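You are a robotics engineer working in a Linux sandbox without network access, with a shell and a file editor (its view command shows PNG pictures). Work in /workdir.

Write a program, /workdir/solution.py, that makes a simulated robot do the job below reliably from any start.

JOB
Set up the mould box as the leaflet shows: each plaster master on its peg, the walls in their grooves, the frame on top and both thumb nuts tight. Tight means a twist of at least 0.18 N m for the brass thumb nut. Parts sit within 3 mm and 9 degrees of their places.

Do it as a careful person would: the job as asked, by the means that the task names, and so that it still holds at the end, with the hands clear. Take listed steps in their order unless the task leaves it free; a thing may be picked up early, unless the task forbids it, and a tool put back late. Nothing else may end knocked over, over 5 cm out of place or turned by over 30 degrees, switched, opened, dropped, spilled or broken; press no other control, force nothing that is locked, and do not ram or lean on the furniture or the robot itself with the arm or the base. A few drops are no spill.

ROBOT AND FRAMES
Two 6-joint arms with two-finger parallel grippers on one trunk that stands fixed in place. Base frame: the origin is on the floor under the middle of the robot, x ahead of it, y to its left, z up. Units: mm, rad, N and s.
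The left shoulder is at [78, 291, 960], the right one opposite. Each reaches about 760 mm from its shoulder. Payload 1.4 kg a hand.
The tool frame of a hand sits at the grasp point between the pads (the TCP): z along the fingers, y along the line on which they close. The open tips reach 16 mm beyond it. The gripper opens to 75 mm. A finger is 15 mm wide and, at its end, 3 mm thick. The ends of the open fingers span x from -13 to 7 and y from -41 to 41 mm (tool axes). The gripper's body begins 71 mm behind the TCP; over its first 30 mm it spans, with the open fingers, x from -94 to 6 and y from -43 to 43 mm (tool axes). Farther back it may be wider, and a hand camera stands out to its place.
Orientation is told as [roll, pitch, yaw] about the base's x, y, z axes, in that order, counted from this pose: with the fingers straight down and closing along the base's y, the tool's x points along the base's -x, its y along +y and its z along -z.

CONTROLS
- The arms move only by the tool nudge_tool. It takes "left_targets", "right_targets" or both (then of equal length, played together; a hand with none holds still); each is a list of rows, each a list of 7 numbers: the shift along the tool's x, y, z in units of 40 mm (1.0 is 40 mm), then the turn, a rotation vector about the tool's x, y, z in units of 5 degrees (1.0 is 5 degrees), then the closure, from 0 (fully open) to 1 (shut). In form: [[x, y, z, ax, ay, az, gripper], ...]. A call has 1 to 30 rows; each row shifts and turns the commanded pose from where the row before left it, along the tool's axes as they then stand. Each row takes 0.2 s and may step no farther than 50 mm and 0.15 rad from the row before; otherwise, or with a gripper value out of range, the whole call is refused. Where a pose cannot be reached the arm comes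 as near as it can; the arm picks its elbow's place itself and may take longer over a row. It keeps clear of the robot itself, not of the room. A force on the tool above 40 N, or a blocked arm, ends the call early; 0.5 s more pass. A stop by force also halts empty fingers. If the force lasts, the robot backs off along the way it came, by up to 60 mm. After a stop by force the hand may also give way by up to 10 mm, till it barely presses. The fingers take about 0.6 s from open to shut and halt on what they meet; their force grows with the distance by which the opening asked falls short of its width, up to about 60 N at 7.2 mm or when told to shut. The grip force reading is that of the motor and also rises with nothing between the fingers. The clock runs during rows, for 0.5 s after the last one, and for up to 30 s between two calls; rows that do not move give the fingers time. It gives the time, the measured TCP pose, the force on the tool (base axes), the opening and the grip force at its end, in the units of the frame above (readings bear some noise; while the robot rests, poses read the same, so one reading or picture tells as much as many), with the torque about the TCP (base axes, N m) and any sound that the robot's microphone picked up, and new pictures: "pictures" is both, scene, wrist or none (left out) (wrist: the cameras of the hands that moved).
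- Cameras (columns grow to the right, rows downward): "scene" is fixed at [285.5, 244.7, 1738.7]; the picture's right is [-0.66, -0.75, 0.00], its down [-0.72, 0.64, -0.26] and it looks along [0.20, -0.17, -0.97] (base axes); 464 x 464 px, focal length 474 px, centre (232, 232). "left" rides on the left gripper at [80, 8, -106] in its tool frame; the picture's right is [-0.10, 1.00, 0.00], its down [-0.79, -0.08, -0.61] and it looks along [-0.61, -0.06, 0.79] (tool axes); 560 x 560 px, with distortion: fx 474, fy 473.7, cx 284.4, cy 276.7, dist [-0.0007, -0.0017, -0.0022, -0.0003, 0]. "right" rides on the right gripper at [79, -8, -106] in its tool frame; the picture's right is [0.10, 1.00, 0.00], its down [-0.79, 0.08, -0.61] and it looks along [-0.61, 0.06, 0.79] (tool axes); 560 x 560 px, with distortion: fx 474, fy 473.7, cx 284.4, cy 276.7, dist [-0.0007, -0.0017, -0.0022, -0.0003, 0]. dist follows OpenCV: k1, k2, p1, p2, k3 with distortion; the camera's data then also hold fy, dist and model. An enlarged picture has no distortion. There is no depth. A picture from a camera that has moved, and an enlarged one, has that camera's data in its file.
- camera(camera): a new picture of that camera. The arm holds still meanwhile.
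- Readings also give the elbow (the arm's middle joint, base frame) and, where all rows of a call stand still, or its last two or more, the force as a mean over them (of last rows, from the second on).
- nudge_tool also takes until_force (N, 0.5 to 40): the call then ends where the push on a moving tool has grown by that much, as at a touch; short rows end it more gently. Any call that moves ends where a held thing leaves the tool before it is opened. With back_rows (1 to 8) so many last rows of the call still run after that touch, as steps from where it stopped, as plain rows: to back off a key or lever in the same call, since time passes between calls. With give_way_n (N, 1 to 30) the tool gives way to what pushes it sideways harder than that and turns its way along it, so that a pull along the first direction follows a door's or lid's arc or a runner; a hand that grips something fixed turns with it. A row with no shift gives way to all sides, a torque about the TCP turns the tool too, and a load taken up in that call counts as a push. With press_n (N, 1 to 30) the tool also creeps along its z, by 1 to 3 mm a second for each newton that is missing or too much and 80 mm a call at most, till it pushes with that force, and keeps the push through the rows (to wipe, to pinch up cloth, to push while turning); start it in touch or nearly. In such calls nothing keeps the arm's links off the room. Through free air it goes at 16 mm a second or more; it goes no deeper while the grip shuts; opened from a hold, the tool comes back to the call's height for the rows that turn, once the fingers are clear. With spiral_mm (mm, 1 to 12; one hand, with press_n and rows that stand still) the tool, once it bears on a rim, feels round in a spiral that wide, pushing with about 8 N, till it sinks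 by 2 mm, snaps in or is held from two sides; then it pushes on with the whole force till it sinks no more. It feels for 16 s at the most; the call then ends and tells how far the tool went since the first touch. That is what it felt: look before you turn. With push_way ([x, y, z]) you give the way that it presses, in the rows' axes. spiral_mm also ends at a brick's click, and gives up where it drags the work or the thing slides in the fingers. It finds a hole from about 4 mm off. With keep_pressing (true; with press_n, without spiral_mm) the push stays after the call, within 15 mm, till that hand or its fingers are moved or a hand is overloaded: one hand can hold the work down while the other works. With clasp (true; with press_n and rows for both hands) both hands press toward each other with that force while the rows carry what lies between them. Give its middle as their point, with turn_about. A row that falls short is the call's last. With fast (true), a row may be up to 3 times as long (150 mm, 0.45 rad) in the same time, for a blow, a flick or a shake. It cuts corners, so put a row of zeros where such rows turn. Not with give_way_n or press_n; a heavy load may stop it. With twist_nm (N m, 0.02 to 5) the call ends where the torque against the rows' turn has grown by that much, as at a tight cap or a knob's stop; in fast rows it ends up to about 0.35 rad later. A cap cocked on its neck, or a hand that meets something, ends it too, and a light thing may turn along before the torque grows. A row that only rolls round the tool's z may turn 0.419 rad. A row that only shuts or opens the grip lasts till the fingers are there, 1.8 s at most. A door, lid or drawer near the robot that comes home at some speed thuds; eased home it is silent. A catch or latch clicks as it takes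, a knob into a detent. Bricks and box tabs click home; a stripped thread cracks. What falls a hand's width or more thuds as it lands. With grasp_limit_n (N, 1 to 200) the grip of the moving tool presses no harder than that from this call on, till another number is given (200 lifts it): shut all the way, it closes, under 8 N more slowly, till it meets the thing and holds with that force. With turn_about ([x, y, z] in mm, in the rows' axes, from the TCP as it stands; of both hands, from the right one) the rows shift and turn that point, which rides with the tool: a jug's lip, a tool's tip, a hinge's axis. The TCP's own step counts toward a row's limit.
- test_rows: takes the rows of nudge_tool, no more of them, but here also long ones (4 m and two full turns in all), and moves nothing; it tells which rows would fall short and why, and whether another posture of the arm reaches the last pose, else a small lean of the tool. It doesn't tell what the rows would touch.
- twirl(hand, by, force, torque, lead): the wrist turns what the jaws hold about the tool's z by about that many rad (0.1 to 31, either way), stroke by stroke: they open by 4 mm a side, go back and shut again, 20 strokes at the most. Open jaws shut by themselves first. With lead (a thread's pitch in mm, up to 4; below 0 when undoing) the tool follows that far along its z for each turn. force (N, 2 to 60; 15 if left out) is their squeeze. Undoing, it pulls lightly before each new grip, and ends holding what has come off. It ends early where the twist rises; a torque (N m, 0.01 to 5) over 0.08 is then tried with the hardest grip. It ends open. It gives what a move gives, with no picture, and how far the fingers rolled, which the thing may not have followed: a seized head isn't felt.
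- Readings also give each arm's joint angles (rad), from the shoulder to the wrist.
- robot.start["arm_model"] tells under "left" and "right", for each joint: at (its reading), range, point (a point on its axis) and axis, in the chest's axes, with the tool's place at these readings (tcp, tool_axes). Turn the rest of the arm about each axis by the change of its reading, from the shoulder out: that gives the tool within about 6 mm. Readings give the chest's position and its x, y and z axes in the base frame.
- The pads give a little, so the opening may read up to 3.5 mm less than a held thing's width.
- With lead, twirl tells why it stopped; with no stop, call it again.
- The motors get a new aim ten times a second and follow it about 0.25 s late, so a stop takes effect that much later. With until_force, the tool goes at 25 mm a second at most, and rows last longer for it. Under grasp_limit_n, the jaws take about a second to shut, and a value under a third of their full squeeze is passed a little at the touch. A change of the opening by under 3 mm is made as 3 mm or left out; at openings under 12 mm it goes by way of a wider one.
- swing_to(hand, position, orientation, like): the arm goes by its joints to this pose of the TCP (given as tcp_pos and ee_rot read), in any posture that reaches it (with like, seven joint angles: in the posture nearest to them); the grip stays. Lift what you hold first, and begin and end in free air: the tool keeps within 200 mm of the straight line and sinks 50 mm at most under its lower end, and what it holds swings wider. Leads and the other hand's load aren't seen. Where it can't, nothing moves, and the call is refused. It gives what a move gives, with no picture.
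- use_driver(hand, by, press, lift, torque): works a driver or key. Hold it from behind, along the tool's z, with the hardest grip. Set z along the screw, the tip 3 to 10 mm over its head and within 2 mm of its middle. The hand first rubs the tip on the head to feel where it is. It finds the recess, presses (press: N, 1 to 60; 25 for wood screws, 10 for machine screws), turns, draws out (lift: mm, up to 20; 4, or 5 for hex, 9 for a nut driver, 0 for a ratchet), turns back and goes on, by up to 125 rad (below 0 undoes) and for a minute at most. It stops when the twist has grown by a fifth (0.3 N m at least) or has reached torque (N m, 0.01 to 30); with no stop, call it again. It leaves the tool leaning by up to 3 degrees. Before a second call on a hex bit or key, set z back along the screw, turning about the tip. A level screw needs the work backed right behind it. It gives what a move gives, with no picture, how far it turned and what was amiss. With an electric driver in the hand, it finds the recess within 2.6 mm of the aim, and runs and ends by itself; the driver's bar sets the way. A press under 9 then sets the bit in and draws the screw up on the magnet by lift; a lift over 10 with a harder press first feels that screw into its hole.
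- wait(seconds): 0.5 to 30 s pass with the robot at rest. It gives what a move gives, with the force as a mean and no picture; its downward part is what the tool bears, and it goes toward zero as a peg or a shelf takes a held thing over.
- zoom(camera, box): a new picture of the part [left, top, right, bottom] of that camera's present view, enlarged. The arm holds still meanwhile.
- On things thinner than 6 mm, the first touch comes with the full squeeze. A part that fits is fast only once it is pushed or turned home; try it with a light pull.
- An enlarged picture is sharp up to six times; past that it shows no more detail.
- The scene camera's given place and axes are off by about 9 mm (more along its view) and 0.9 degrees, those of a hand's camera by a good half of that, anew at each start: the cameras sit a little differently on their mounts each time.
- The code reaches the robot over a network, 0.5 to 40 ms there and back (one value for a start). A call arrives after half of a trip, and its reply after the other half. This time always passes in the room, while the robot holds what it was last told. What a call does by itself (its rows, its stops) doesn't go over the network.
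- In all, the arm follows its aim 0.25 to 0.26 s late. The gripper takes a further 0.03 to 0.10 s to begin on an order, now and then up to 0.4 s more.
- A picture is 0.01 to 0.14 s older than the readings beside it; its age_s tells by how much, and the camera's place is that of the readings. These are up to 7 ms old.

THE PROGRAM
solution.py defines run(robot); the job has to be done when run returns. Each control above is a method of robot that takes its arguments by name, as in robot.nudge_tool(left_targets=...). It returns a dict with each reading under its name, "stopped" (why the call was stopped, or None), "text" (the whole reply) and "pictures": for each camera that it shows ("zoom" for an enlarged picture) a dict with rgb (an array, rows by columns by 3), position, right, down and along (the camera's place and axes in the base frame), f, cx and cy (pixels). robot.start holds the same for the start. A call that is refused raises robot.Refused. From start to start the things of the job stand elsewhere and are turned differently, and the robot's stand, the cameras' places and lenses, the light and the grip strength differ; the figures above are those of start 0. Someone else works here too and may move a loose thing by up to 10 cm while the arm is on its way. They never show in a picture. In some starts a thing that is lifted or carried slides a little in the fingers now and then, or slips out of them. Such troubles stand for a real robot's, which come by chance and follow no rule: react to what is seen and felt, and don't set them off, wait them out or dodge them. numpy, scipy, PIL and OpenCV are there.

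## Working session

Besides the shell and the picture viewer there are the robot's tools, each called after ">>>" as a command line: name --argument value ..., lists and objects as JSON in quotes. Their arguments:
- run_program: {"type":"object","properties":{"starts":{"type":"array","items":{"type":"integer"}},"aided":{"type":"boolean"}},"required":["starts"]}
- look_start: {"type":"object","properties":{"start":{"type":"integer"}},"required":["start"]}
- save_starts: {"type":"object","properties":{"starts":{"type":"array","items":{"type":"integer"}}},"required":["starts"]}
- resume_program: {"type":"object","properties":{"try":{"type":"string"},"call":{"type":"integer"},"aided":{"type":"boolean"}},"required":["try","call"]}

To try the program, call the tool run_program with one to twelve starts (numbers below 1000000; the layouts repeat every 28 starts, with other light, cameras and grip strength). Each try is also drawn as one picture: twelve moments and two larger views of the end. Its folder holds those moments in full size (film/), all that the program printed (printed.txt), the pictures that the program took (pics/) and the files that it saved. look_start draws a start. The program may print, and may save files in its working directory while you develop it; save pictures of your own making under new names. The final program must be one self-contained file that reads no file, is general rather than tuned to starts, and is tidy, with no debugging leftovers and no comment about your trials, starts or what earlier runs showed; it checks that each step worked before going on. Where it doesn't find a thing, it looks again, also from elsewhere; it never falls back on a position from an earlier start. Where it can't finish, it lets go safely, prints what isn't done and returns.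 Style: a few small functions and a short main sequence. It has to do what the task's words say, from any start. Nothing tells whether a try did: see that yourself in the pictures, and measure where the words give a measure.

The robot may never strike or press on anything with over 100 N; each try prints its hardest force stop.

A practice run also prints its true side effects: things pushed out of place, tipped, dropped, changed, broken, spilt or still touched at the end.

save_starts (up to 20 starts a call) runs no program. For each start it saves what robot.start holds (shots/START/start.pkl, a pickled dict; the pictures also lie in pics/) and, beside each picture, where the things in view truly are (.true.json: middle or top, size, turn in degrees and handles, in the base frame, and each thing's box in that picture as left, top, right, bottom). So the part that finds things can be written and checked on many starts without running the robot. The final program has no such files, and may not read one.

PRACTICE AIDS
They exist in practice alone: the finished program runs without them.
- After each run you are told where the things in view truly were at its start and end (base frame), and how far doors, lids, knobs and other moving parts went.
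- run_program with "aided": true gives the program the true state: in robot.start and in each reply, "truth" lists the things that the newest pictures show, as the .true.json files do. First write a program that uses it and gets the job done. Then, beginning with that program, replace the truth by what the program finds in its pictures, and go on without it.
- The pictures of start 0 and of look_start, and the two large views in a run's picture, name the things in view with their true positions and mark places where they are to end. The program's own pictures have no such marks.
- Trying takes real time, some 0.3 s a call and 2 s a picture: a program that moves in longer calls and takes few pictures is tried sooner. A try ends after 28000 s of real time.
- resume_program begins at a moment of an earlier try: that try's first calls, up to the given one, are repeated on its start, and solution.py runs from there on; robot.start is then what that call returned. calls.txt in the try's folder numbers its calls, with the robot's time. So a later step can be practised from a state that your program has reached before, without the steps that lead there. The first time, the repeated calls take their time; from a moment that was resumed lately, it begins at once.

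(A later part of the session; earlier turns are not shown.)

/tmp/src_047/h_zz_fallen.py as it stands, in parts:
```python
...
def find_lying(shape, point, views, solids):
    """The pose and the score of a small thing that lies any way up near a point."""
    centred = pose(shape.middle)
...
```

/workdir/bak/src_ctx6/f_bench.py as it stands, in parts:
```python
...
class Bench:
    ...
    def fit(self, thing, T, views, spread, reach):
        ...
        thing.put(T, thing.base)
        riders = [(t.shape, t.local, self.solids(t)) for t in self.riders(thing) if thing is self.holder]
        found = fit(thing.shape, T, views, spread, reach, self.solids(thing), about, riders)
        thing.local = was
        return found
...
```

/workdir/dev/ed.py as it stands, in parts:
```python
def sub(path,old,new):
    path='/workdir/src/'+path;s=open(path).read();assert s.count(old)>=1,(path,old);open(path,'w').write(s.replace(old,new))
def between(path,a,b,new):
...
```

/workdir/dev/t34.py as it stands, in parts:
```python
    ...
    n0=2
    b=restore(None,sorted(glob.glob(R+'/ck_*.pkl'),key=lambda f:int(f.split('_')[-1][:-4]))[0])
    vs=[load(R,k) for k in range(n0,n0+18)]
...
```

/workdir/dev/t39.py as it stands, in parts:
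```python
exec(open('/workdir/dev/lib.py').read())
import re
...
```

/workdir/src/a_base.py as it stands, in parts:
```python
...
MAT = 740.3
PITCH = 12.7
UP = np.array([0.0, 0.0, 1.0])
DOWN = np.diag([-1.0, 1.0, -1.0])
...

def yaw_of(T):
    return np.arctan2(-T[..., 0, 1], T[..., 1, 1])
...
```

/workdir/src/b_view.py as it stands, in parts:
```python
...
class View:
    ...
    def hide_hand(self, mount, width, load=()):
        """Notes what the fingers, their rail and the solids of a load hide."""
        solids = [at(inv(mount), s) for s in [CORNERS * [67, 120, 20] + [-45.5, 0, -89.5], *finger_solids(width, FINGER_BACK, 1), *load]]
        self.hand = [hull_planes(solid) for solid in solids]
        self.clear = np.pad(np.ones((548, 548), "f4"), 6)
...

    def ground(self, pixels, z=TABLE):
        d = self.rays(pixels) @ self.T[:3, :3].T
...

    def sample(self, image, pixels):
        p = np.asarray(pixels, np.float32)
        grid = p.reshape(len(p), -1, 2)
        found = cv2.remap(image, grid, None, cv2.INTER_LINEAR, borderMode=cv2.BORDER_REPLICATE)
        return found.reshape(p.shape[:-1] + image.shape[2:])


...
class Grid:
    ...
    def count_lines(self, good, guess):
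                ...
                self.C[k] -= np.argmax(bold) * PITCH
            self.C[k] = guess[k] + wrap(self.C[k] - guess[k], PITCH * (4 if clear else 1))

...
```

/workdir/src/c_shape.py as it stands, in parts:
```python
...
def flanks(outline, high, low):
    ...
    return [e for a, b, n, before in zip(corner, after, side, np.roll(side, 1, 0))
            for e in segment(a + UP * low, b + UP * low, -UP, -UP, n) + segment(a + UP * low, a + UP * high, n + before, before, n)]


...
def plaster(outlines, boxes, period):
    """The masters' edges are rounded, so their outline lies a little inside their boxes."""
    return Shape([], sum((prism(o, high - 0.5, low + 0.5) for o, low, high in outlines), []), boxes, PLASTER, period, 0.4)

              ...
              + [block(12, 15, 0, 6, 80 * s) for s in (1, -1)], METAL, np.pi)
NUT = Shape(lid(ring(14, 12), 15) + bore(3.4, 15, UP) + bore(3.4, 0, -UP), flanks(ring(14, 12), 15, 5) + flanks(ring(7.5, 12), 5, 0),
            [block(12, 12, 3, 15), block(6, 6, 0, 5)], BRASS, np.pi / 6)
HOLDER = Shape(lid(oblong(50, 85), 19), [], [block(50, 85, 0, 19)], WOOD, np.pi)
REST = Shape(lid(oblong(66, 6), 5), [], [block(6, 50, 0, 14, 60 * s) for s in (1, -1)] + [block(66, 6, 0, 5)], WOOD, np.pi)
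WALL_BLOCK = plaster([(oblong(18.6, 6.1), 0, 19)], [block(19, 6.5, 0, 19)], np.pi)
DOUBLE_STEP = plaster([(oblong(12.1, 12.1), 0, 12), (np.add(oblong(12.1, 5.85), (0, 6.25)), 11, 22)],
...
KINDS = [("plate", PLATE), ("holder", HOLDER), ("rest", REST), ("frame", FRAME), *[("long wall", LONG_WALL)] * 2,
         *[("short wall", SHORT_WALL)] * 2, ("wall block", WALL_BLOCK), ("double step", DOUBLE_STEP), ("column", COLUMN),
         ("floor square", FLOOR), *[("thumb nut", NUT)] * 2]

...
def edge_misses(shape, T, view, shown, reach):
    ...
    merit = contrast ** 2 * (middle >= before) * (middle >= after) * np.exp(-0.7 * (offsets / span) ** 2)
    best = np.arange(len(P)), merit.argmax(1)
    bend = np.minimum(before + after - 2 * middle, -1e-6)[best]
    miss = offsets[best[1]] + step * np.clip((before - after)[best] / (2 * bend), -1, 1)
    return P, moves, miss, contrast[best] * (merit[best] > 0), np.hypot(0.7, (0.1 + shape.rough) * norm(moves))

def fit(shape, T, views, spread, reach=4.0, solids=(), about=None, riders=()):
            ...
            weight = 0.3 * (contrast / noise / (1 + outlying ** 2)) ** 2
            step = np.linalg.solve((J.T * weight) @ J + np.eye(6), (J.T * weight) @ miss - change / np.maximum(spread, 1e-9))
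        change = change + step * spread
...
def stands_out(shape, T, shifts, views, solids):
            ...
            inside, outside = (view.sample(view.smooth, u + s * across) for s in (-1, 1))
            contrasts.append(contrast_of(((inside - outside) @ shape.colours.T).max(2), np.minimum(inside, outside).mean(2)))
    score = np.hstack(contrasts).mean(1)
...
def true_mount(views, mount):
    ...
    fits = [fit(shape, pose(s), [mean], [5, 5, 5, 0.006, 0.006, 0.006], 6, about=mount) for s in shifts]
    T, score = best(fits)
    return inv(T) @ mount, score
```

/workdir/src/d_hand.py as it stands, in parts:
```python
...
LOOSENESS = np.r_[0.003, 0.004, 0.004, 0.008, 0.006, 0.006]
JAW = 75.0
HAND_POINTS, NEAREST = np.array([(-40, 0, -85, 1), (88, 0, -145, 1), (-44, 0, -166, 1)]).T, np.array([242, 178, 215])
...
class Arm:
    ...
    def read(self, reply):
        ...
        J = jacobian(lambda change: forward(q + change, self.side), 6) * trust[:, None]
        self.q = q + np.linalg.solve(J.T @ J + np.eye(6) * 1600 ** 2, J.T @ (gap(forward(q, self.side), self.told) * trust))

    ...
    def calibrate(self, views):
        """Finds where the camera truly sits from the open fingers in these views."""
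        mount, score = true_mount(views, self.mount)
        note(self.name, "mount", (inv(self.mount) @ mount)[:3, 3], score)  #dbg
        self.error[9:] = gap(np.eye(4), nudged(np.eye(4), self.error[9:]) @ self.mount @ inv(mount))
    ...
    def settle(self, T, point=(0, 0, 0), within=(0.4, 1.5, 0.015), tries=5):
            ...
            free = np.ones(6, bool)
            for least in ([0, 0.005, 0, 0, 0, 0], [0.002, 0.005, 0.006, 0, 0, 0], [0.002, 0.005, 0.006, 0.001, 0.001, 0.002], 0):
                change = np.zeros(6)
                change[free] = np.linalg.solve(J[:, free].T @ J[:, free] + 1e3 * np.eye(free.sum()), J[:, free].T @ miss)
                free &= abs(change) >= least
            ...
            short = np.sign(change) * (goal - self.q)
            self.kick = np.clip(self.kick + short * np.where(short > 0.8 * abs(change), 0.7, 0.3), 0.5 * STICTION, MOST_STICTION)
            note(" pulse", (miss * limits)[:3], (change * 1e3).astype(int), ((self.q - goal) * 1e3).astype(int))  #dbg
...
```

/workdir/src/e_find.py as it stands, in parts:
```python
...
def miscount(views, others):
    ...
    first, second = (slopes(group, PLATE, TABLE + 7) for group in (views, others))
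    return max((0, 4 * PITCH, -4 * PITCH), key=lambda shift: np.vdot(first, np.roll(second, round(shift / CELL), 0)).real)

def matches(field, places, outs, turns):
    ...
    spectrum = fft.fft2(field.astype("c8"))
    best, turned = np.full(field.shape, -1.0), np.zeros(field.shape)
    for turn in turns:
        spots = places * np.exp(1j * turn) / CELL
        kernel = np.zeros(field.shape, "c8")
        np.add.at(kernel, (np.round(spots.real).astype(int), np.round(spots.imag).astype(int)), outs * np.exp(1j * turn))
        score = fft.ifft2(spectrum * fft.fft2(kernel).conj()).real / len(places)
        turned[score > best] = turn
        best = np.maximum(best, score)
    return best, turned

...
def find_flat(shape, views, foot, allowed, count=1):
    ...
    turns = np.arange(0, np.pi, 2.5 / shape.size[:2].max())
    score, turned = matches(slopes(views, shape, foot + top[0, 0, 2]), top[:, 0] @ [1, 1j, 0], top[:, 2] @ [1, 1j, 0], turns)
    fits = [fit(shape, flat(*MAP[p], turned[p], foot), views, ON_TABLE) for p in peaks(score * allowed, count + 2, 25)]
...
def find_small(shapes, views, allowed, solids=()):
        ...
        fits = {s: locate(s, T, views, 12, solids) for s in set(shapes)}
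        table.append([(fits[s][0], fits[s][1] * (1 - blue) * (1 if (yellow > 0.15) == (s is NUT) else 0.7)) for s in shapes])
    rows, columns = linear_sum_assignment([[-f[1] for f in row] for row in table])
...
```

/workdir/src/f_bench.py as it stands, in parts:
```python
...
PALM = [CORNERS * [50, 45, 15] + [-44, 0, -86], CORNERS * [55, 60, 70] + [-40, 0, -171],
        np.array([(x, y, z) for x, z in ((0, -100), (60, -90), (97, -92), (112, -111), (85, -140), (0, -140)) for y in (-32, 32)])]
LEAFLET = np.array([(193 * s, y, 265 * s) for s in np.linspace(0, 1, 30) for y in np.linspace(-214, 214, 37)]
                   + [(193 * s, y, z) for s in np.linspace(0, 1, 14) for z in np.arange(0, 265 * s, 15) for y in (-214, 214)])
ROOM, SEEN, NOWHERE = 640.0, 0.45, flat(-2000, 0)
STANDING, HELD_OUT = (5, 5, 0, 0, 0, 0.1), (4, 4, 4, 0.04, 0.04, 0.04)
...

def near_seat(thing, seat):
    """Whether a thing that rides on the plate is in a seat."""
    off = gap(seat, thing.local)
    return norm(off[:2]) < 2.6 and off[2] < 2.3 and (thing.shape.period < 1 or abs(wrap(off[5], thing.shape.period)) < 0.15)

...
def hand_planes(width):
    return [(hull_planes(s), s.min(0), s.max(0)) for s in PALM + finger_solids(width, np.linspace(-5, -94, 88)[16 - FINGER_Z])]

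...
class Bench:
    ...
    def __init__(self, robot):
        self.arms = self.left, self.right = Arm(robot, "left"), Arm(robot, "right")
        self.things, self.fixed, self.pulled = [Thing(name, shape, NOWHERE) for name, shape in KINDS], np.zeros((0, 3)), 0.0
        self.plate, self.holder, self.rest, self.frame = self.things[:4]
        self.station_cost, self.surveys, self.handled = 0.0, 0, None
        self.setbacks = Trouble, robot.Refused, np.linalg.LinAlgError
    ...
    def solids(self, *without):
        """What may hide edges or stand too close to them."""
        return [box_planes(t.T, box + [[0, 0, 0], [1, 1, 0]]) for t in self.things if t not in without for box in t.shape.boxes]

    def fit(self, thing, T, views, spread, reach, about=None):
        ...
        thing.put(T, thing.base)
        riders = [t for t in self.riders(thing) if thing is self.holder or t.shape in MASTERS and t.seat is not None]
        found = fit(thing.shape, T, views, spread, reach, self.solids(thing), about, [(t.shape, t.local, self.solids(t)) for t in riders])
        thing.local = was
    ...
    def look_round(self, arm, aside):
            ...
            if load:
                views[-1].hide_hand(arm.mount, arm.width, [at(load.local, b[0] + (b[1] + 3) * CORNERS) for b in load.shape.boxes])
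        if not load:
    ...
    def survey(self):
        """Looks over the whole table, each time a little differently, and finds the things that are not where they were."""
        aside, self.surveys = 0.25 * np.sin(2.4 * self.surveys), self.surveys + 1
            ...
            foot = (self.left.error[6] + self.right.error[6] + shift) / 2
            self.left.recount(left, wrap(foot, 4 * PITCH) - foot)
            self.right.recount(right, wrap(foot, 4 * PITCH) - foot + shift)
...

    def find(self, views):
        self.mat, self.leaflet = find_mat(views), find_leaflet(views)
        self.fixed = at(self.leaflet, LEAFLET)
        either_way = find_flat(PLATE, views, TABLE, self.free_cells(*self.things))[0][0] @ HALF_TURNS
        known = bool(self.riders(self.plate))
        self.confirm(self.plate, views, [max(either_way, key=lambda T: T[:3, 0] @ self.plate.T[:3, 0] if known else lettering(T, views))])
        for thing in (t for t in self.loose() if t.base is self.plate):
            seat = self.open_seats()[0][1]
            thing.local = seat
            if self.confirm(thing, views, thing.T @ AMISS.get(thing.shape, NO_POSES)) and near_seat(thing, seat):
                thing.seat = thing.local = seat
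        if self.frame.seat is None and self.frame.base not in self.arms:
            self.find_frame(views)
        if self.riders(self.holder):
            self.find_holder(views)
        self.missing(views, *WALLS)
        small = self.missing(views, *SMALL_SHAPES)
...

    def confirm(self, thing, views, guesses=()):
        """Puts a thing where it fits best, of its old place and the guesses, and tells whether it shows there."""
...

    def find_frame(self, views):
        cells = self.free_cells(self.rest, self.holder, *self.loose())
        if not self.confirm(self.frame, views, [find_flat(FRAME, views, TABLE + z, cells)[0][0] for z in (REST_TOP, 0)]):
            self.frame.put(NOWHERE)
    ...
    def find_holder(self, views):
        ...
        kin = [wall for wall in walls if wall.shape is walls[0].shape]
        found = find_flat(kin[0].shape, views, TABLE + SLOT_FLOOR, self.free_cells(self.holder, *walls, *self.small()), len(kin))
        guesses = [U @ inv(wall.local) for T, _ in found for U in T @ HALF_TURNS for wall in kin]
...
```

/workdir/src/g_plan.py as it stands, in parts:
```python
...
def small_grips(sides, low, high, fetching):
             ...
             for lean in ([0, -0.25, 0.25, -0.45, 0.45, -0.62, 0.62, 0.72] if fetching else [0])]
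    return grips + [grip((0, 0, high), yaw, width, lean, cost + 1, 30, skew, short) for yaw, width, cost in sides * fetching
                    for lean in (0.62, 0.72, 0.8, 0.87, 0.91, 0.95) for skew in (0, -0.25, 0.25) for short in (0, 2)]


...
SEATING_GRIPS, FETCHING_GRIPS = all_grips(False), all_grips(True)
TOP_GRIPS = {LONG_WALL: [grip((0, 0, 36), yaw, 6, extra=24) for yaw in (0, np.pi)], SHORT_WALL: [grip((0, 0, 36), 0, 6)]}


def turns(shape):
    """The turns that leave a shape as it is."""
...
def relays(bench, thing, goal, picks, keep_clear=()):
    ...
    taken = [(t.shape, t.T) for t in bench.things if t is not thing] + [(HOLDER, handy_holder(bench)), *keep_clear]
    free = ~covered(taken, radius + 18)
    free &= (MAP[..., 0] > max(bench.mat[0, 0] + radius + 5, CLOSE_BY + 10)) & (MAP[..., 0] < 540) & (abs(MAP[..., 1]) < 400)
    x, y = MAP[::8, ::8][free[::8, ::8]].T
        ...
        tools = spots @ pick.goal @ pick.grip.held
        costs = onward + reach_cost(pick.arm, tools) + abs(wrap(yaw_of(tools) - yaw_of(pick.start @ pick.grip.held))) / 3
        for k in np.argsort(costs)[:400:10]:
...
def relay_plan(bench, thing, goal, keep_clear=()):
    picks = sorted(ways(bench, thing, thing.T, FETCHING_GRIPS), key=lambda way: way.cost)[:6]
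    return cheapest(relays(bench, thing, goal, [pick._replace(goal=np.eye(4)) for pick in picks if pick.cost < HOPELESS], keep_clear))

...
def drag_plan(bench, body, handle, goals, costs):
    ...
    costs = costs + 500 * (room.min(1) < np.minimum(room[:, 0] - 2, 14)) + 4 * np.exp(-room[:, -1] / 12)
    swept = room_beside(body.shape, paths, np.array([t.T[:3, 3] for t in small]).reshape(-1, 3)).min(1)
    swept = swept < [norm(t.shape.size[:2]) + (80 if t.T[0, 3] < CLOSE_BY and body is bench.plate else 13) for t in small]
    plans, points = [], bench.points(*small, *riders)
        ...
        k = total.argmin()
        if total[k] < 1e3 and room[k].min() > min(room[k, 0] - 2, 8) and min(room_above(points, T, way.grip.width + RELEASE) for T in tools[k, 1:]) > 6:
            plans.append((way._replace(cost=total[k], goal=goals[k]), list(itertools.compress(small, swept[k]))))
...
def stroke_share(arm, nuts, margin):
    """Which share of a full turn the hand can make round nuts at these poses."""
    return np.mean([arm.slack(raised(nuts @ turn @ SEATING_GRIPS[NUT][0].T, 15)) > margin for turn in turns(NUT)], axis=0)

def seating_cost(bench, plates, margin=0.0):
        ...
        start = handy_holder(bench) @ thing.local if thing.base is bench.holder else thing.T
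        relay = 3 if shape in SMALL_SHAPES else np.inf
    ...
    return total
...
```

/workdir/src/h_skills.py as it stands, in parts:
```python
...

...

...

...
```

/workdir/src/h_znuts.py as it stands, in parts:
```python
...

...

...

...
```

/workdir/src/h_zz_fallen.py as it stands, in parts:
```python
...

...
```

```bash
cd /workdir; cp -r src /tmp/src_pre_tidy; cat > /tmp/e.py <<'E'
exec(open('/workdir/dev/ed.py').read())
sub('b_view.py','''        solids = [at(inv(mount), s) for s in [CORNERS * [67, 120, 20] + [-45.5, 0, -89.5], *finger_solids(width, FINGER_BACK, 1), *load]]
''','''        rail = CORNERS * [67, 120, 20] + [-45.5, 0, -89.5]
        solids = [at(inv(mount), s) for s in [rail, *finger_solids(width, FINGER_BACK, 1), *load]]
''')
between('b_view.py','    def ground(','    def sample(','')
sub('b_view.py','''    def sample(self, image, pixels):
        p = np.asarray(pixels, np.float32)
        grid = p.reshape(len(p), -1, 2)
        found = cv2.remap(image, grid, None, cv2.INTER_LINEAR, borderMode=cv2.BORDER_REPLICATE)
        return found.reshape(p.shape[:-1] + image.shape[2:])
''','''
def sample(image, pixels):
    p = np.asarray(pixels, np.float32)
    found = cv2.remap(image, p.reshape(len(p), -1, 2), None, cv2.INTER_LINEAR, borderMode=cv2.BORDER_REPLICATE)
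    return found.reshape(p.shape[:-1] + image.shape[2:])
''')
import re,glob
for f in glob.glob('/workdir/src/*.py'):
    s=open(f).read();t=re.sub(r'\b(view|v)\.sample\(','sample(',s)
    if t!=s: open(f,'w').write(t)
sub('c_shape.py','''            for e in segment(a + UP * low, b + UP * low, -UP, -UP, n) + segment(a + UP * low, a + UP * high, n + before, before, n)]''',
'''            for e in segment(a + UP * low, b + UP * low, -UP, -UP, n)
            + segment(a + UP * low, a + UP * high, n + before, before, n)]''')
sub('c_shape.py','''    return Shape([], sum((prism(o, high - 0.5, low + 0.5) for o, low, high in outlines), []), boxes, PLASTER, period, 0.4)''',
'''    edges = sum((prism(outline, high - 0.5, low + 0.5) for outline, low, high in outlines), [])
    return Shape([], edges, boxes, PLASTER, period, 0.4)''')
sub('c_shape.py','''bore(3.4, 0, -UP), flanks(ring(14, 12), 15, 5)''','''bore(3.4, 0, -UP),
            flanks(ring(14, 12), 15, 5)''')
sub('c_shape.py','''REST = Shape(lid(oblong(66, 6), 5), [], [''','''REST = Shape(lid(oblong(66, 6), 5), [],
             [''')
sub('c_shape.py','''("double step", DOUBLE_STEP), ("column", COLUMN),
         ("floor''','''("double step", DOUBLE_STEP),
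         ("column", COLUMN), ("floor''')
sub('c_shape.py','''            step = np.linalg.solve((J.T * weight) @ J + np.eye(6), (J.T * weight) @ miss - change / np.maximum(spread, 1e-9))''',
'''            weighted = J.T * weight
            step = np.linalg.solve(weighted @ J + np.eye(6), weighted @ miss - change / np.maximum(spread, 1e-9))''')
sub('c_shape.py','''            contrasts.append(contrast_of(((inside - outside) @ shape.colours.T).max(2), np.minimum(inside, outside).mean(2)))''',
'''            drop = ((inside - outside) @ shape.colours.T).max(2)
            contrasts.append(contrast_of(drop, np.minimum(inside, outside).mean(2)))''')
sub('c_shape.py','''    best = np.arange(len(P)), merit.argmax(1)
    bend = np.minimum(before + after - 2 * middle, -1e-6)[best]
    miss = offsets[best[1]] + step * np.clip((before - after)[best] / (2 * bend), -1, 1)
    return P, moves, miss, contrast[best] * (merit[best] > 0),''','''    peak = np.arange(len(P)), merit.argmax(1)
    bend = np.minimum(before + after - 2 * middle, -1e-6)[peak]
    miss = offsets[peak[1]] + step * np.clip((before - after)[peak] / (2 * bend), -1, 1)
    return P, moves, miss, contrast[peak] * (merit[peak] > 0),''')
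sub('c_shape.py','''    T, score = best(fits)
    return inv(T) @ mount, score
''','''    return inv(best(fits)[0]) @ mount
''')
sub('d_hand.py','mount, score = true_mount(views, self.mount)','mount = true_mount(views, self.mount)')
sub('d_hand.py','[:3, 3], score)  #dbg','[:3, 3])  #dbg')
sub('d_hand.py','''        self.q = q + np.linalg.solve(J.T @ J + np.eye(6) * 1600 ** 2, J.T @ (gap(forward(q, self.side), self.told) * trust))''',
'''        self.q = q + damped_step(J, gap(forward(q, self.side), self.told) * trust, 1600 ** 2)''')
sub('a_base.py','''def yaw_of(T):''','''def damped_step(J, miss, damping):
    return np.linalg.solve(J.T @ J + damping * np.eye(J.shape[1]), J.T @ miss)


def yaw_of(T):''')
sub('d_hand.py','''            for least in ([0, 0.005, 0, 0, 0, 0], [0.002, 0.005, 0.006, 0, 0, 0], [0.002, 0.005, 0.006, 0.001, 0.001, 0.002], 0):''','''            for least in LEAST_STEPS:''')
sub('d_hand.py','''JAW = 75.0''','''LEAST_STEPS = np.array([[0, 5, 0, 0, 0, 0], [2, 5, 6, 0, 0, 0], [2, 5, 6, 1, 1, 2], [0] * 6]) / 1000
JAW = 75.0''')
sub('d_hand.py','''np.linalg.solve(J[:, free].T @ J[:, free] + 1e3 * np.eye(free.sum()), J[:, free].T @ miss)''','''damped_step(J[:, free], miss, 1e3)''')
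sub('d_hand.py','''            self.kick = np.clip(self.kick + short * np.where(short > 0.8 * abs(change), 0.7, 0.3), 0.5 * STICTION, MOST_STICTION)''',
'''            gain = np.where(short > 0.8 * abs(change), 0.7, 0.3)
            self.kick = np.clip(self.kick + gain * short, 0.5 * STICTION, MOST_STICTION)''')
sub('e_find.py','''    return max((0, 4 * PITCH, -4 * PITCH), key=lambda shift: np.vdot(first, np.roll(second, round(shift / CELL), 0)).real)''',
'''    return max((0, BOLD, -BOLD), key=lambda shift: np.vdot(first, np.roll(second, round(shift / CELL), 0)).real)''')
sub('a_base.py','PITCH = 12.7\n','PITCH, BOLD = 12.7, 50.8\n')
sub('f_bench.py','4 * PITCH','BOLD')
sub('b_view.py','PITCH * (4 if clear else 1)','BOLD if clear else PITCH')
sub('e_find.py','''    best, turned = np.full(field.shape, -1.0), np.zeros(field.shape)
    for turn in turns:
        spots = places * np.exp(1j * turn) / CELL
        kernel = np.zeros(field.shape, "c8")
        np.add.at(kernel, (np.round(spots.real).astype(int), np.round(spots.imag).astype(int)), outs * np.exp(1j * turn))
''','''    highest, turned = np.full(field.shape, -1.0), np.zeros(field.shape)
    for turn in turns:
        spots = np.round(places * np.exp(1j * turn) / CELL)
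        kernel = np.zeros(field.shape, "c8")
        np.add.at(kernel, (spots.real.astype(int), spots.imag.astype(int)), outs * np.exp(1j * turn))
''')
sub('e_find.py','''        turned[score > best] = turn
        best = np.maximum(best, score)
    return best, turned''','''        turned[score > highest] = turn
        highest = np.maximum(highest, score)
    return highest, turned''')
sub('e_find.py','''    score, turned = matches(slopes(views, shape, foot + top[0, 0, 2]), top[:, 0] @ [1, 1j, 0], top[:, 2] @ [1, 1j, 0], turns)''',
'''    field = slopes(views, shape, foot + top[0, 0, 2])
    score, turned = matches(field, top[:, 0] @ [1, 1j, 0], top[:, 2] @ [1, 1j, 0], turns)''')
sub('e_find.py','''        table.append([(fits[s][0], fits[s][1] * (1 - blue) * (1 if (yellow > 0.15) == (s is NUT) else 0.7)) for s in shapes])''',
'''        colour = {s: (1 - blue) * (1 if (yellow > 0.15) == (s is NUT) else 0.7) for s in shapes}
        table.append([(fits[s][0], fits[s][1] * colour[s]) for s in shapes])''')
sub('f_bench.py','''(85, -140), (0, -140)) for y in (-32, 32)])]''','''(85, -140), (0, -140))
                  for y in (-32, 32)])]''')
sub('f_bench.py','''for s in np.linspace(0, 1, 14) for z in np.arange(0, 265 * s, 15) for y in (-214, 214)])''','''for s in np.linspace(0, 1, 14) for z in np.arange(0, 265 * s, 15)
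                      for y in (-214, 214)])''')
sub('f_bench.py','''    return norm(off[:2]) < 2.6 and off[2] < 2.3 and (thing.shape.period < 1 or abs(wrap(off[5], thing.shape.period)) < 0.15)''',
'''    return norm(off[:2]) < 2.6 and off[2] < 2.3 and aligned(thing.shape, wrap(off[5], thing.shape.period))''')
sub('f_bench.py','''def near_seat(''','''def aligned(shape, turn):
    """Whether a turn is small, or doesn't matter since the shape is round."""
    return shape.period < 1 or abs(turn) < 0.15


def near_seat(''')
sub('h_skills.py','''(plan.thing.shape.period < 1 or abs(moved[5]) < 0.15)''','''aligned(plan.thing.shape, moved[5])''')
sub('f_bench.py','''    return [(hull_planes(s), s.min(0), s.max(0)) for s in PALM + finger_solids(width, np.linspace(-5, -94, 88)[16 - FINGER_Z])]''',
'''    fingers = finger_solids(width, np.linspace(-5, -94, 88)[16 - FINGER_Z])
    return [(hull_planes(s), s.min(0), s.max(0)) for s in PALM + fingers]''')
sub('f_bench.py','''        self.things, self.fixed, self.pulled = [Thing(name, shape, NOWHERE) for name, shape in KINDS], np.zeros((0, 3)), 0.0
''','''        self.things, self.fixed = [Thing(name, shape, NOWHERE) for name, shape in KINDS], np.zeros((0, 3))
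''')
sub('f_bench.py','self.station_cost, self.surveys, self.handled = 0.0, 0, None','self.station_cost, self.pulled, self.surveys, self.handled = 0.0, 0.0, 0, None')
sub('f_bench.py','''[1, 1, 0]]) for t in self.things if t not in without for box in t.shape.boxes]''','''[1, 1, 0]])
                for t in self.things if t not in without for box in t.shape.boxes]''')
sub('f_bench.py','''        riders = [t for t in self.riders(thing) if thing is self.holder or t.shape in MASTERS and t.seat is not None]
        found = fit(thing.shape, T, views, spread, reach, self.solids(thing), about, [(t.shape, t.local, self.solids(t)) for t in riders])''',
'''        riders = [(t.shape, t.local, self.solids(t)) for t in self.riders(thing)
                  if thing is self.holder or t.shape in MASTERS and t.seat is not None]
        found = fit(thing.shape, T, views, spread, reach, self.solids(thing), about, riders)''')
sub('f_bench.py','''                views[-1].hide_hand(arm.mount, arm.width, [at(load.local, b[0] + (b[1] + 3) * CORNERS) for b in load.shape.boxes])''',
'''                bulk = [at(load.local, middle + (half + 3) * CORNERS) for middle, half in load.shape.boxes]
                views[-1].hide_hand(arm.mount, arm.width, bulk)''')
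sub('f_bench.py','and finds the things that are not where they were."""','and finds the things on it."""')
between('f_bench.py','    def find(self, views):','    def confirm(','''    def find(self, views):
        self.mat, self.leaflet = find_mat(views), find_leaflet(views)
        self.fixed = at(self.leaflet, LEAFLET)
        self.find_plate(views)
        if self.frame.seat is None and self.frame.base not in self.arms:
            self.find_frame(views)
        if self.riders(self.holder):
            self.find_holder(views)
        self.missing(views, *WALLS)
        small = self.missing(views, *SMALL_SHAPES)
        found = small and find_small([t.shape for t in small], views, self.free_cells(), self.solids())
        for thing, (T, score) in zip(small, found):
            thing.put(T if score > SEEN else NOWHERE)
            note(" found", thing.name, score, versus(thing))  #dbg

''')
sub('f_bench.py','''    def find_frame(self, views):
        cells = self.free_cells(self.rest, self.holder, *self.loose())
        if not self.confirm(self.frame, views, [find_flat(FRAME, views, TABLE + z, cells)[0][0] for z in (REST_TOP, 0)]):''',
'''    def find_plate(self, views):
        """Finds the plate, and whether a part that was left on it is in its seat."""
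        def front(T):
            return T[:3, 0] @ self.plate.T[:3, 0] if self.riders(self.plate) else lettering(T, views)

        either_way = find_flat(PLATE, views, TABLE, self.free_cells(*self.things))[0][0] @ HALF_TURNS
        self.confirm(self.plate, views, [max(either_way, key=front)])
        for thing in (t for t in self.loose() if t.base is self.plate):
            thing.local = seat = self.open_seats()[0][1]
            if self.confirm(thing, views, thing.T @ AMISS.get(thing.shape, NO_POSES)) and near_seat(thing, seat):
                thing.seat = thing.local = seat

    def find_frame(self, views):
        cells = self.free_cells(self.rest, self.holder, *self.loose())
        guesses = [find_flat(FRAME, views, TABLE + z, cells)[0][0] for z in (REST_TOP, 0)]
        if not self.confirm(self.frame, views, guesses):''')
sub('f_bench.py','''        found = find_flat(kin[0].shape, views, TABLE + SLOT_FLOOR, self.free_cells(self.holder, *walls, *self.small()), len(kin))''',
'''        cells = self.free_cells(self.holder, *walls, *self.small())
        found = find_flat(kin[0].shape, views, TABLE + SLOT_FLOOR, cells, len(kin))''')
sub('g_plan.py','''cost + 1, 30, skew, short) for yaw, width, cost in sides * fetching
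                    for lean in (0.62, 0.72, 0.8, 0.87, 0.91, 0.95) for skew''','''cost + 1, 30, skew, short)
                    for yaw, width, cost in sides * fetching for lean in (0.62, 0.72, 0.8, 0.87, 0.91, 0.95)
                    for skew''')
sub('g_plan.py','''for yaw in (0, np.pi)], SHORT_WALL: [grip((0, 0, 36), 0, 6)]}''','''for yaw in (0, np.pi)],
             SHORT_WALL: [grip((0, 0, 36), 0, 6)]}''')
sub('g_plan.py','''    free = ~covered(taken, radius + 18)
    free &= (MAP[..., 0] > max(bench.mat[0, 0] + radius + 5, CLOSE_BY + 10)) & (MAP[..., 0] < 540) & (abs(MAP[..., 1]) < 400)''',
'''    free = ~covered(taken, radius + 18) & (abs(MAP[..., 1]) < 400)
    free &= (MAP[..., 0] > max(bench.mat[0, 0] + radius + 5, CLOSE_BY + 10)) & (MAP[..., 0] < 540)''')
sub('g_plan.py','''        costs = onward + reach_cost(pick.arm, tools) + abs(wrap(yaw_of(tools) - yaw_of(pick.start @ pick.grip.held))) / 3''',
'''        turned = abs(wrap(yaw_of(tools) - yaw_of(pick.start @ pick.grip.held)))
        costs = onward + reach_cost(pick.arm, tools) + turned / 3''')
sub('g_plan.py','''    return cheapest(relays(bench, thing, goal, [pick._replace(goal=np.eye(4)) for pick in picks if pick.cost < HOPELESS], keep_clear))''',
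'''    picks = [pick._replace(goal=np.eye(4)) for pick in picks if pick.cost < HOPELESS]
    return cheapest(relays(bench, thing, goal, picks, keep_clear))''')
sub('g_plan.py','''    swept = room_beside(body.shape, paths, np.array([t.T[:3, 3] for t in small]).reshape(-1, 3)).min(1)
    swept = swept < [norm(t.shape.size[:2]) + (80 if t.T[0, 3] < CLOSE_BY and body is bench.plate else 13) for t in small]''',
'''    needed = [norm(t.shape.size[:2]) + (80 if t.T[0, 3] < CLOSE_BY and body is bench.plate else 13) for t in small]
    swept = room_beside(body.shape, paths, np.array([t.T[:3, 3] for t in small]).reshape(-1, 3)).min(1) < needed''')
sub('g_plan.py','''        if total[k] < 1e3 and room[k].min() > min(room[k, 0] - 2, 8) and min(room_above(points, T, way.grip.width + RELEASE) for T in tools[k, 1:]) > 6:''',
'''        possible = total[k] < 1e3 and room[k].min() > min(room[k, 0] - 2, 8)
        if possible and min(room_above(points, T, way.grip.width + RELEASE) for T in tools[k, 1:]) > 6:''')
sub('g_plan.py','''    return np.mean([arm.slack(raised(nuts @ turn @ SEATING_GRIPS[NUT][0].T, 15)) > margin for turn in turns(NUT)], axis=0)''',
'''    return np.mean([arm.slack(raised(nuts @ turn @ NUT_GRIP, 15)) > margin for turn in turns(NUT)], axis=0)''')
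sub('g_plan.py','''TOP_GRIPS = ''','''NUT_GRIP = SEATING_GRIPS[NUT][0].T
TOP_GRIPS = ''')
sub('h_znuts.py','SEATING_GRIPS[NUT][0].T','NUT_GRIP')
sub('g_plan.py','''        relay = 3 if shape in SMALL_SHAPES else np.inf
        total += np.min([min(least_reach_cost(arm, shape, start, g), relay) + g.cost
                         + least_reach_cost(arm, shape, plates @ seat, g, margin) for arm in bench.arms for g in SEATING_GRIPS[shape]], axis=0)
        if shape is NUT:
            total += 25 * np.maximum(0.58 - np.max([stroke_share(arm, plates @ seat, margin) for arm in bench.arms], axis=0), 0)''',
'''        detour = 3 if shape in SMALL_SHAPES else np.inf
        total += np.min([min(least_reach_cost(arm, shape, start, g), detour) + g.cost
                         + least_reach_cost(arm, shape, plates @ seat, g, margin)
                         for arm in bench.arms for g in SEATING_GRIPS[shape]], axis=0)
        if shape is NUT:
            share = np.max([stroke_share(arm, plates @ seat, margin) for arm in bench.arms], axis=0)
            total += 25 * np.maximum(0.58 - share, 0)''')
sub('g_plan.py','''(a.ravel() for a in np.meshgrid(np.arange(320, 520, 20), np.arange(-20, 180, 20), np.arange(-6, 7) * 0.22))''','''map(np.ravel, np.meshgrid(np.arange(320, 520, 20), np.arange(-20, 180, 20), np.arange(-6, 7) * 0.22))''')
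sub('g_plan.py','''    holder, (aside, along) = bench.holder, np.reshape(np.meshgrid((0, -15, 15), distance * np.linspace(0.5, 1, 11)), (2, -1))
    handle = min(bench.riders(holder), key=lambda t: t.local[1, 3])''','''    aside, along = map(np.ravel, np.meshgrid((0, -15, 15), distance * np.linspace(0.5, 1, 11)))
    holder, handle = bench.holder, min(bench.riders(bench.holder), key=lambda t: t.local[1, 3])''')
sub('g_plan.py','def turns(shape)','def like_turns(shape)')
for f in ('g_plan.py',):
    s=open('/workdir/src/'+f).read();open('/workdir/src/'+f,'w').write(re.sub(r'in turns\(','in like_turns(',s))
sub('h_skills.py','''    poses, unlikely = slid_poses(arm, arm.tool @ first, np.arange(-3, 4) * 0.6, np.arange(-2, 40) * 0.5, np.arange(-3, 4) * 0.07)''',
'''    steps = np.arange(-3, 4)
    poses, unlikely = slid_poses(arm, arm.tool @ first, steps * 0.6, np.arange(-2, 40) * 0.5, steps * 0.07)''')
sub('h_skills.py','''    ways = np.array(list(itertools.product(along, down, turns)))''','''    slips = np.array(list(itertools.product(along, down, turns)))''')
sub('h_skills.py','''for x, z, turn in ways]), abs(ways) @''','''for x, z, turn in slips]), abs(slips) @''')
sub('h_skills.py','''    spread = (0.4, 0.4, 0.2 if home else 1.0, 0.1, 0.01, 0.005) if thing.shape in WALLS else (1.5, 1.5, 1.5, 0.03, 0.03, 0.05)''',
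'''    spread = (0.4, 0.4, 0.2 if home else 1.0, 0.1, 0.01, 0.005) if thing.shape in WALLS else IN_SEAT''')
sub('h_skills.py','BESIDE = (0, 4)\n','BESIDE, IN_SEAT = (0, 4), (1.5, 1.5, 1.5, 0.03, 0.03, 0.05)\n')
sub('h_znuts.py','''        return min(arm.slack(on_nut(nut, yaw, dz)) for dz in (-30, 15)) > 3 and clearance(points, on_nut(nut, yaw, 3), ROUND_NUT) > 6

    run = max((list(run) for ok, run in itertools.groupby(np.arange(3.4, -3.4, -0.1), free) if ok), key=len, default=[0])
    return run[0], run[-1]''','''        reached = min(arm.slack(on_nut(nut, yaw, dz)) for dz in (-30, 15)) > 3
        return reached and clearance(points, on_nut(nut, yaw, 3), ROUND_NUT) > 6

    spans = [list(yaws) for ok, yaws in itertools.groupby(np.arange(3.4, -3.4, -0.1), free) if ok]
    widest = max(spans, key=len, default=[0])
    return widest[0], widest[-1]''')
sub('h_znuts.py','''    return np.array([arm.towards(on_nut(nut, yaw, dz)) for yaw in np.linspace(start, end, int(abs(end - start) / 0.125) + 2)])''',
'''    yaws = np.linspace(start, end, int(abs(end - start) / 0.125) + 2)
    return np.array([arm.towards(on_nut(nut, yaw, dz)) for yaw in yaws])''')
sub('h_znuts.py','''pressing the plate to the table; returns the yaw reached."""''','''pressing the plate down; returns the yaw reached."""''')
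sub('h_znuts.py','''    for nut, turns, twist in ((a, FREE_TURNS, SNUG), (b, MOST_TURNS, SNUG), (a, MOST_TURNS, TIGHT), (b, MOST_TURNS, TIGHT)):''',
'''    stages = (a, FREE_TURNS, SNUG), (b, MOST_TURNS, SNUG), (a, MOST_TURNS, TIGHT), (b, MOST_TURNS, TIGHT)
    for nut, turns, twist in stages:''')
sub('h_zz_fallen.py','''COLUMN: (21, 21, 24), FLOOR: (25, 25, 12), NUT''','''COLUMN: (21, 21, 24), FLOOR: (25, 25, 12),
           NUT''')
sub('h_zz_fallen.py','''(0, 10, 20, 34, 48))] for wall in WALLS}''','''(0, 10, 20, 34, 48))]
         for wall in WALLS}''')
sub('h_zz_fallen.py','''            cost = effort(arm, T, width + 12, points)
            if cost < HOPELESS:
                yield Plan(cost + short / 4 + 3 * abs(T[2, 1]), thing, arm, Grip(held, held, width, 16, 0), thing.T, None)''',
'''            cost, g = effort(arm, T, width + 12, points), Grip(held, held, width, 16, 0)
            if cost < HOPELESS:
                yield Plan(cost + short / 4 + 3 * abs(T[2, 1]), thing, arm, g, thing.T, None)''')
sub('h_zz_fallen.py','''    facing = [v for v in views if (T[:3, 3] - v.T[:3, 3]) @ T[:3, 2] > 0.2 * norm(T[:3, 3] - v.T[:3, 3]) and v.shows(points, solids).all()]
    greys = [sample(v.rgb, v.project(points)).mean(1) for v in facing]''','''    facing = [v for v in views if (T[:3, 3] - v.T[:3, 3]) @ T[:3, 2] > 0.2 * norm(T[:3, 3] - v.T[:3, 3])]
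    greys = [sample(v.rgb, v.project(points)).mean(1) for v in facing if v.shows(points, solids).all()]''')
sub('h_zz_fallen.py','''lies any way up near a point; its socket decides between like outlines."""''','''lies any way up near a point; its socket tells like outlines apart."""''')
sub('h_zz_fallen.py','''        mat = sample(grey, view.project(np.c_[view.lines[:, :2], np.full(len(view.lines), MAT)])) if len(view.lines) else 255''',
'''        mat = sample(grey, view.project(view.lines * [1, 1, 0] + UP * MAT)) if len(view.lines) else 255''')
sub('h_zz_fallen.py','''for c in alike) for middle, half in t.shape.boxes]''','''for c in alike)
             for middle, half in t.shape.boxes]''')
sub('h_zz_fallen.py','''    return [np.r_[MAP[p], heights[scores[(..., *p)].argmax()]] for p in peaks(scores.max(0), 3, 26) if scores[(..., *p)].max() > 0.08]''',
'''    score, height = scores.max(0), heights[scores.argmax(0)]
    return [np.r_[MAP[p], height[p]] for p in peaks(score, 3, 26) if score[p] > 0.08]''')
sub('h_zz_fallen.py','''    return fit(thing.shape, T, views, (8, 8, 8, 0.25, 0.25, 0.15), reach, bench.solids(thing), pose(at(T, thing.shape.middle)))''',
'''    middle = pose(at(T, thing.shape.middle))
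    return fit(thing.shape, T, views, (8, 8, 8, 0.25, 0.25, 0.15), reach, bench.solids(thing), middle)''')
sub('h_zz_fallen.py','''    allowed = bench.anywhere() & ~covered([(t.shape, t.T) for t in bench.things if t is not thing and t.shape.colours is thing.shape.colours], 3)
''','''    alike = [(t.shape, t.T) for t in bench.things if t is not thing and t.shape.colours is thing.shape.colours]
    allowed, blur = bench.anywhere() & ~covered(alike, 3), thing.shape.size[1] / 2 + 5
''')
sub('h_zz_fallen.py','(0, 0), thing.shape.size[1] / 2 + 5) for z in heights)','(0, 0), blur) for z in heights)')
sub('h_zzz_handover.py','''2 * abs(lean)) for x, yaw, lean, (z, cost) in choices]''','''2 * abs(lean))
             for x, yaw, lean, (z, cost) in choices]''')
sub('h_zzz_handover.py','''g.cost + 4) for g in EDGE_GRIPS[wall.shape] if abs(lean) > 0.1]''','''g.cost + 4)
                 for g in EDGE_GRIPS[wall.shape] if abs(lean) > 0.1]''')
sub('h_zzz_handover.py','''        costs = costs + reach_cost(arm, tools, MARGIN) + 4 * np.exp(-arm.slack(tools).clip(0) / 50) + HOPELESS * ~own_side''',
'''        strain = reach_cost(arm, tools, MARGIN) + 4 * np.exp(-arm.slack(tools).clip(0) / 50)
        costs = costs + strain + HOPELESS * ~own_side''')
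sub('i_main.py','def drag(bench, body, planner, plate=None):','def drag(bench, body, planner):')
# the skill that takes a thing gets a name of its own, so that plans may be called picks
for f in ('h_skills.py','h_zz_fallen.py','h_zzz_handover.py','i_main.py'):
    s=open('/workdir/src/'+f).read();open('/workdir/src/'+f,'w').write(re.sub(r'\bpick\(bench','pick_up(bench',s))
E
python3 /tmp/e.py; dev/build.sh final; python3 dev/check.py; awk 'length($0)>120' solution.py; grep -n "pick(\|turns(" dev/e22.py dev/e15.py solution.py; cat -s solution.py | diff - solution.py | grep -c '^>' ; awk '/^$/{n++; if(n>2) print NR; next}{n=0}' solution.py
```

```text
long line_bits 29
long fit 29
unused globals ['run']
unread attrs set()
2383 lines; >120: 2 >130: 0 >140: 0
    return min(((effort(arm, T @ turn @ held, width, points), T @ turn) for turn in like_turns(shape)), key=lambda o: o[0])
    """The pose and the score of a small thing that lies any way up near a point; its socket tells like outlines apart."""
solution.py:1311:def like_turns(shape):
solution.py:1323:    return np.min([reach_cost(arm, T @ turn @ g.T, margin) for turn in like_turns(shape)], axis=0)
solution.py:1341:    return min(((effort(arm, T @ turn @ held, width, points), T @ turn) for turn in like_turns(shape)), key=lambda o: o[0])
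solution.py:1448:    return np.mean([arm.slack(raised(nuts @ turn @ NUT_GRIP, 15)) > margin for turn in like_turns(NUT)], axis=0)
187
```

```bash
cd /workdir; cat > /tmp/e.py <<'E'
exec(open('/workdir/dev/ed.py').read())
sub('g_plan.py','''    return min(((effort(arm, T @ turn @ held, width, points), T @ turn) for turn in like_turns(shape)), key=lambda o: o[0])''',
'''    return min(((effort(arm, U @ held, width, points), U) for U in T @ like_turns(shape)), key=lambda o: o[0])''')
sub('h_zz_fallen.py','''lies any way up near a point; its socket tells like outlines apart."""''','''lies any way up near a point."""''')
E
python3 /tmp/e.py; cat > dev/t41.py <<'E'
# smoke test of the perception and the planners on a saved survey
exec(open('/workdir/dev/lib.py').read())
R=glob.glob('runs/047_start90*')[0]
cks=sorted(glob.glob(R+'/ck_*.pkl'),key=lambda f:int(f.split('_')[-1][:-4]))
b=restore(None,cks[0]);old=[t.T for t in b.things]
views=[load(R,n) for n in range(2,20)]
for v in views:
    v.hide_hand(v.d['mount'],v.width);mat_pose(v)
for t in b.things:
    if t.base is None: t.put(NOWHERE)
b.find(views)
print(max(norm(gap(a,t.T)[:3]) for a,t in zip(old,b.things)), miscount(views[:9],views[9:]))
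print(true_mount(views[:9],views[0].d['mount'])[:3,3],views[0].d['mount'][:3,3])
p,w=station_plan(b);print(p.cost,w,holder_plan(b,-60)[0].cost)
for t in b.small(): print(t.name,direct_plan(b,t,b.plate.T@b.seat_for(t)).cost,relay_plan(b,t,b.plate.T@b.seat_for(t)).cost,len(list(pinches(b,t))))
print(likely_spots(b,b.small()[0],views,b.anywhere()),b.small()[0].T[:3,3])
FITS=[];print(likely_pose(b,b.frame,views)[:3,3],b.frame.T[:3,3])
b=restore(None,cks[-1]);print([widest_stroke(b,a,b.all_of(NUT)[0]) for a in b.arms])
E
python3 dev/t41.py; dev/build.sh dev/e15.py; cp -r src /tmp/src_048
```

```text
0.0396518593446172 0
[  78.65    5.67 -105.55] [  79.08    8.17 -106.28]
20.77277132554344 [<__main__.Thing object at 0x7f2a5c648f50>, <__main__.Thing object at 0x7f2a59776c10>] 1.6825566642857037
wall block 83.84432349360698 inf 0
double step 25.614293791091395 26.23440501037736 72
column 5.552510091638983 5.834564100898615 111
floor square 34.239057767704104 22.863553879466156 47
thumb nut 45.58830255639049 2.602287993716505 55
thumb nut 0.863519678246799 1.2509737352331487 69
[array([ 604., -226.,  755.]), array([720., 268., 755.]), array([ 608., -272.,  755.])] [725.52 264.19 740.  ]
[ 612.36 -245.52  753.88] [ 612.27 -245.56  754.  ]
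[(np.float64(1.299999999999998), np.float64(-2.8000000000000056)), (np.float64(2.7999999999999994), np.float64(-1.3000000000000047))]
```

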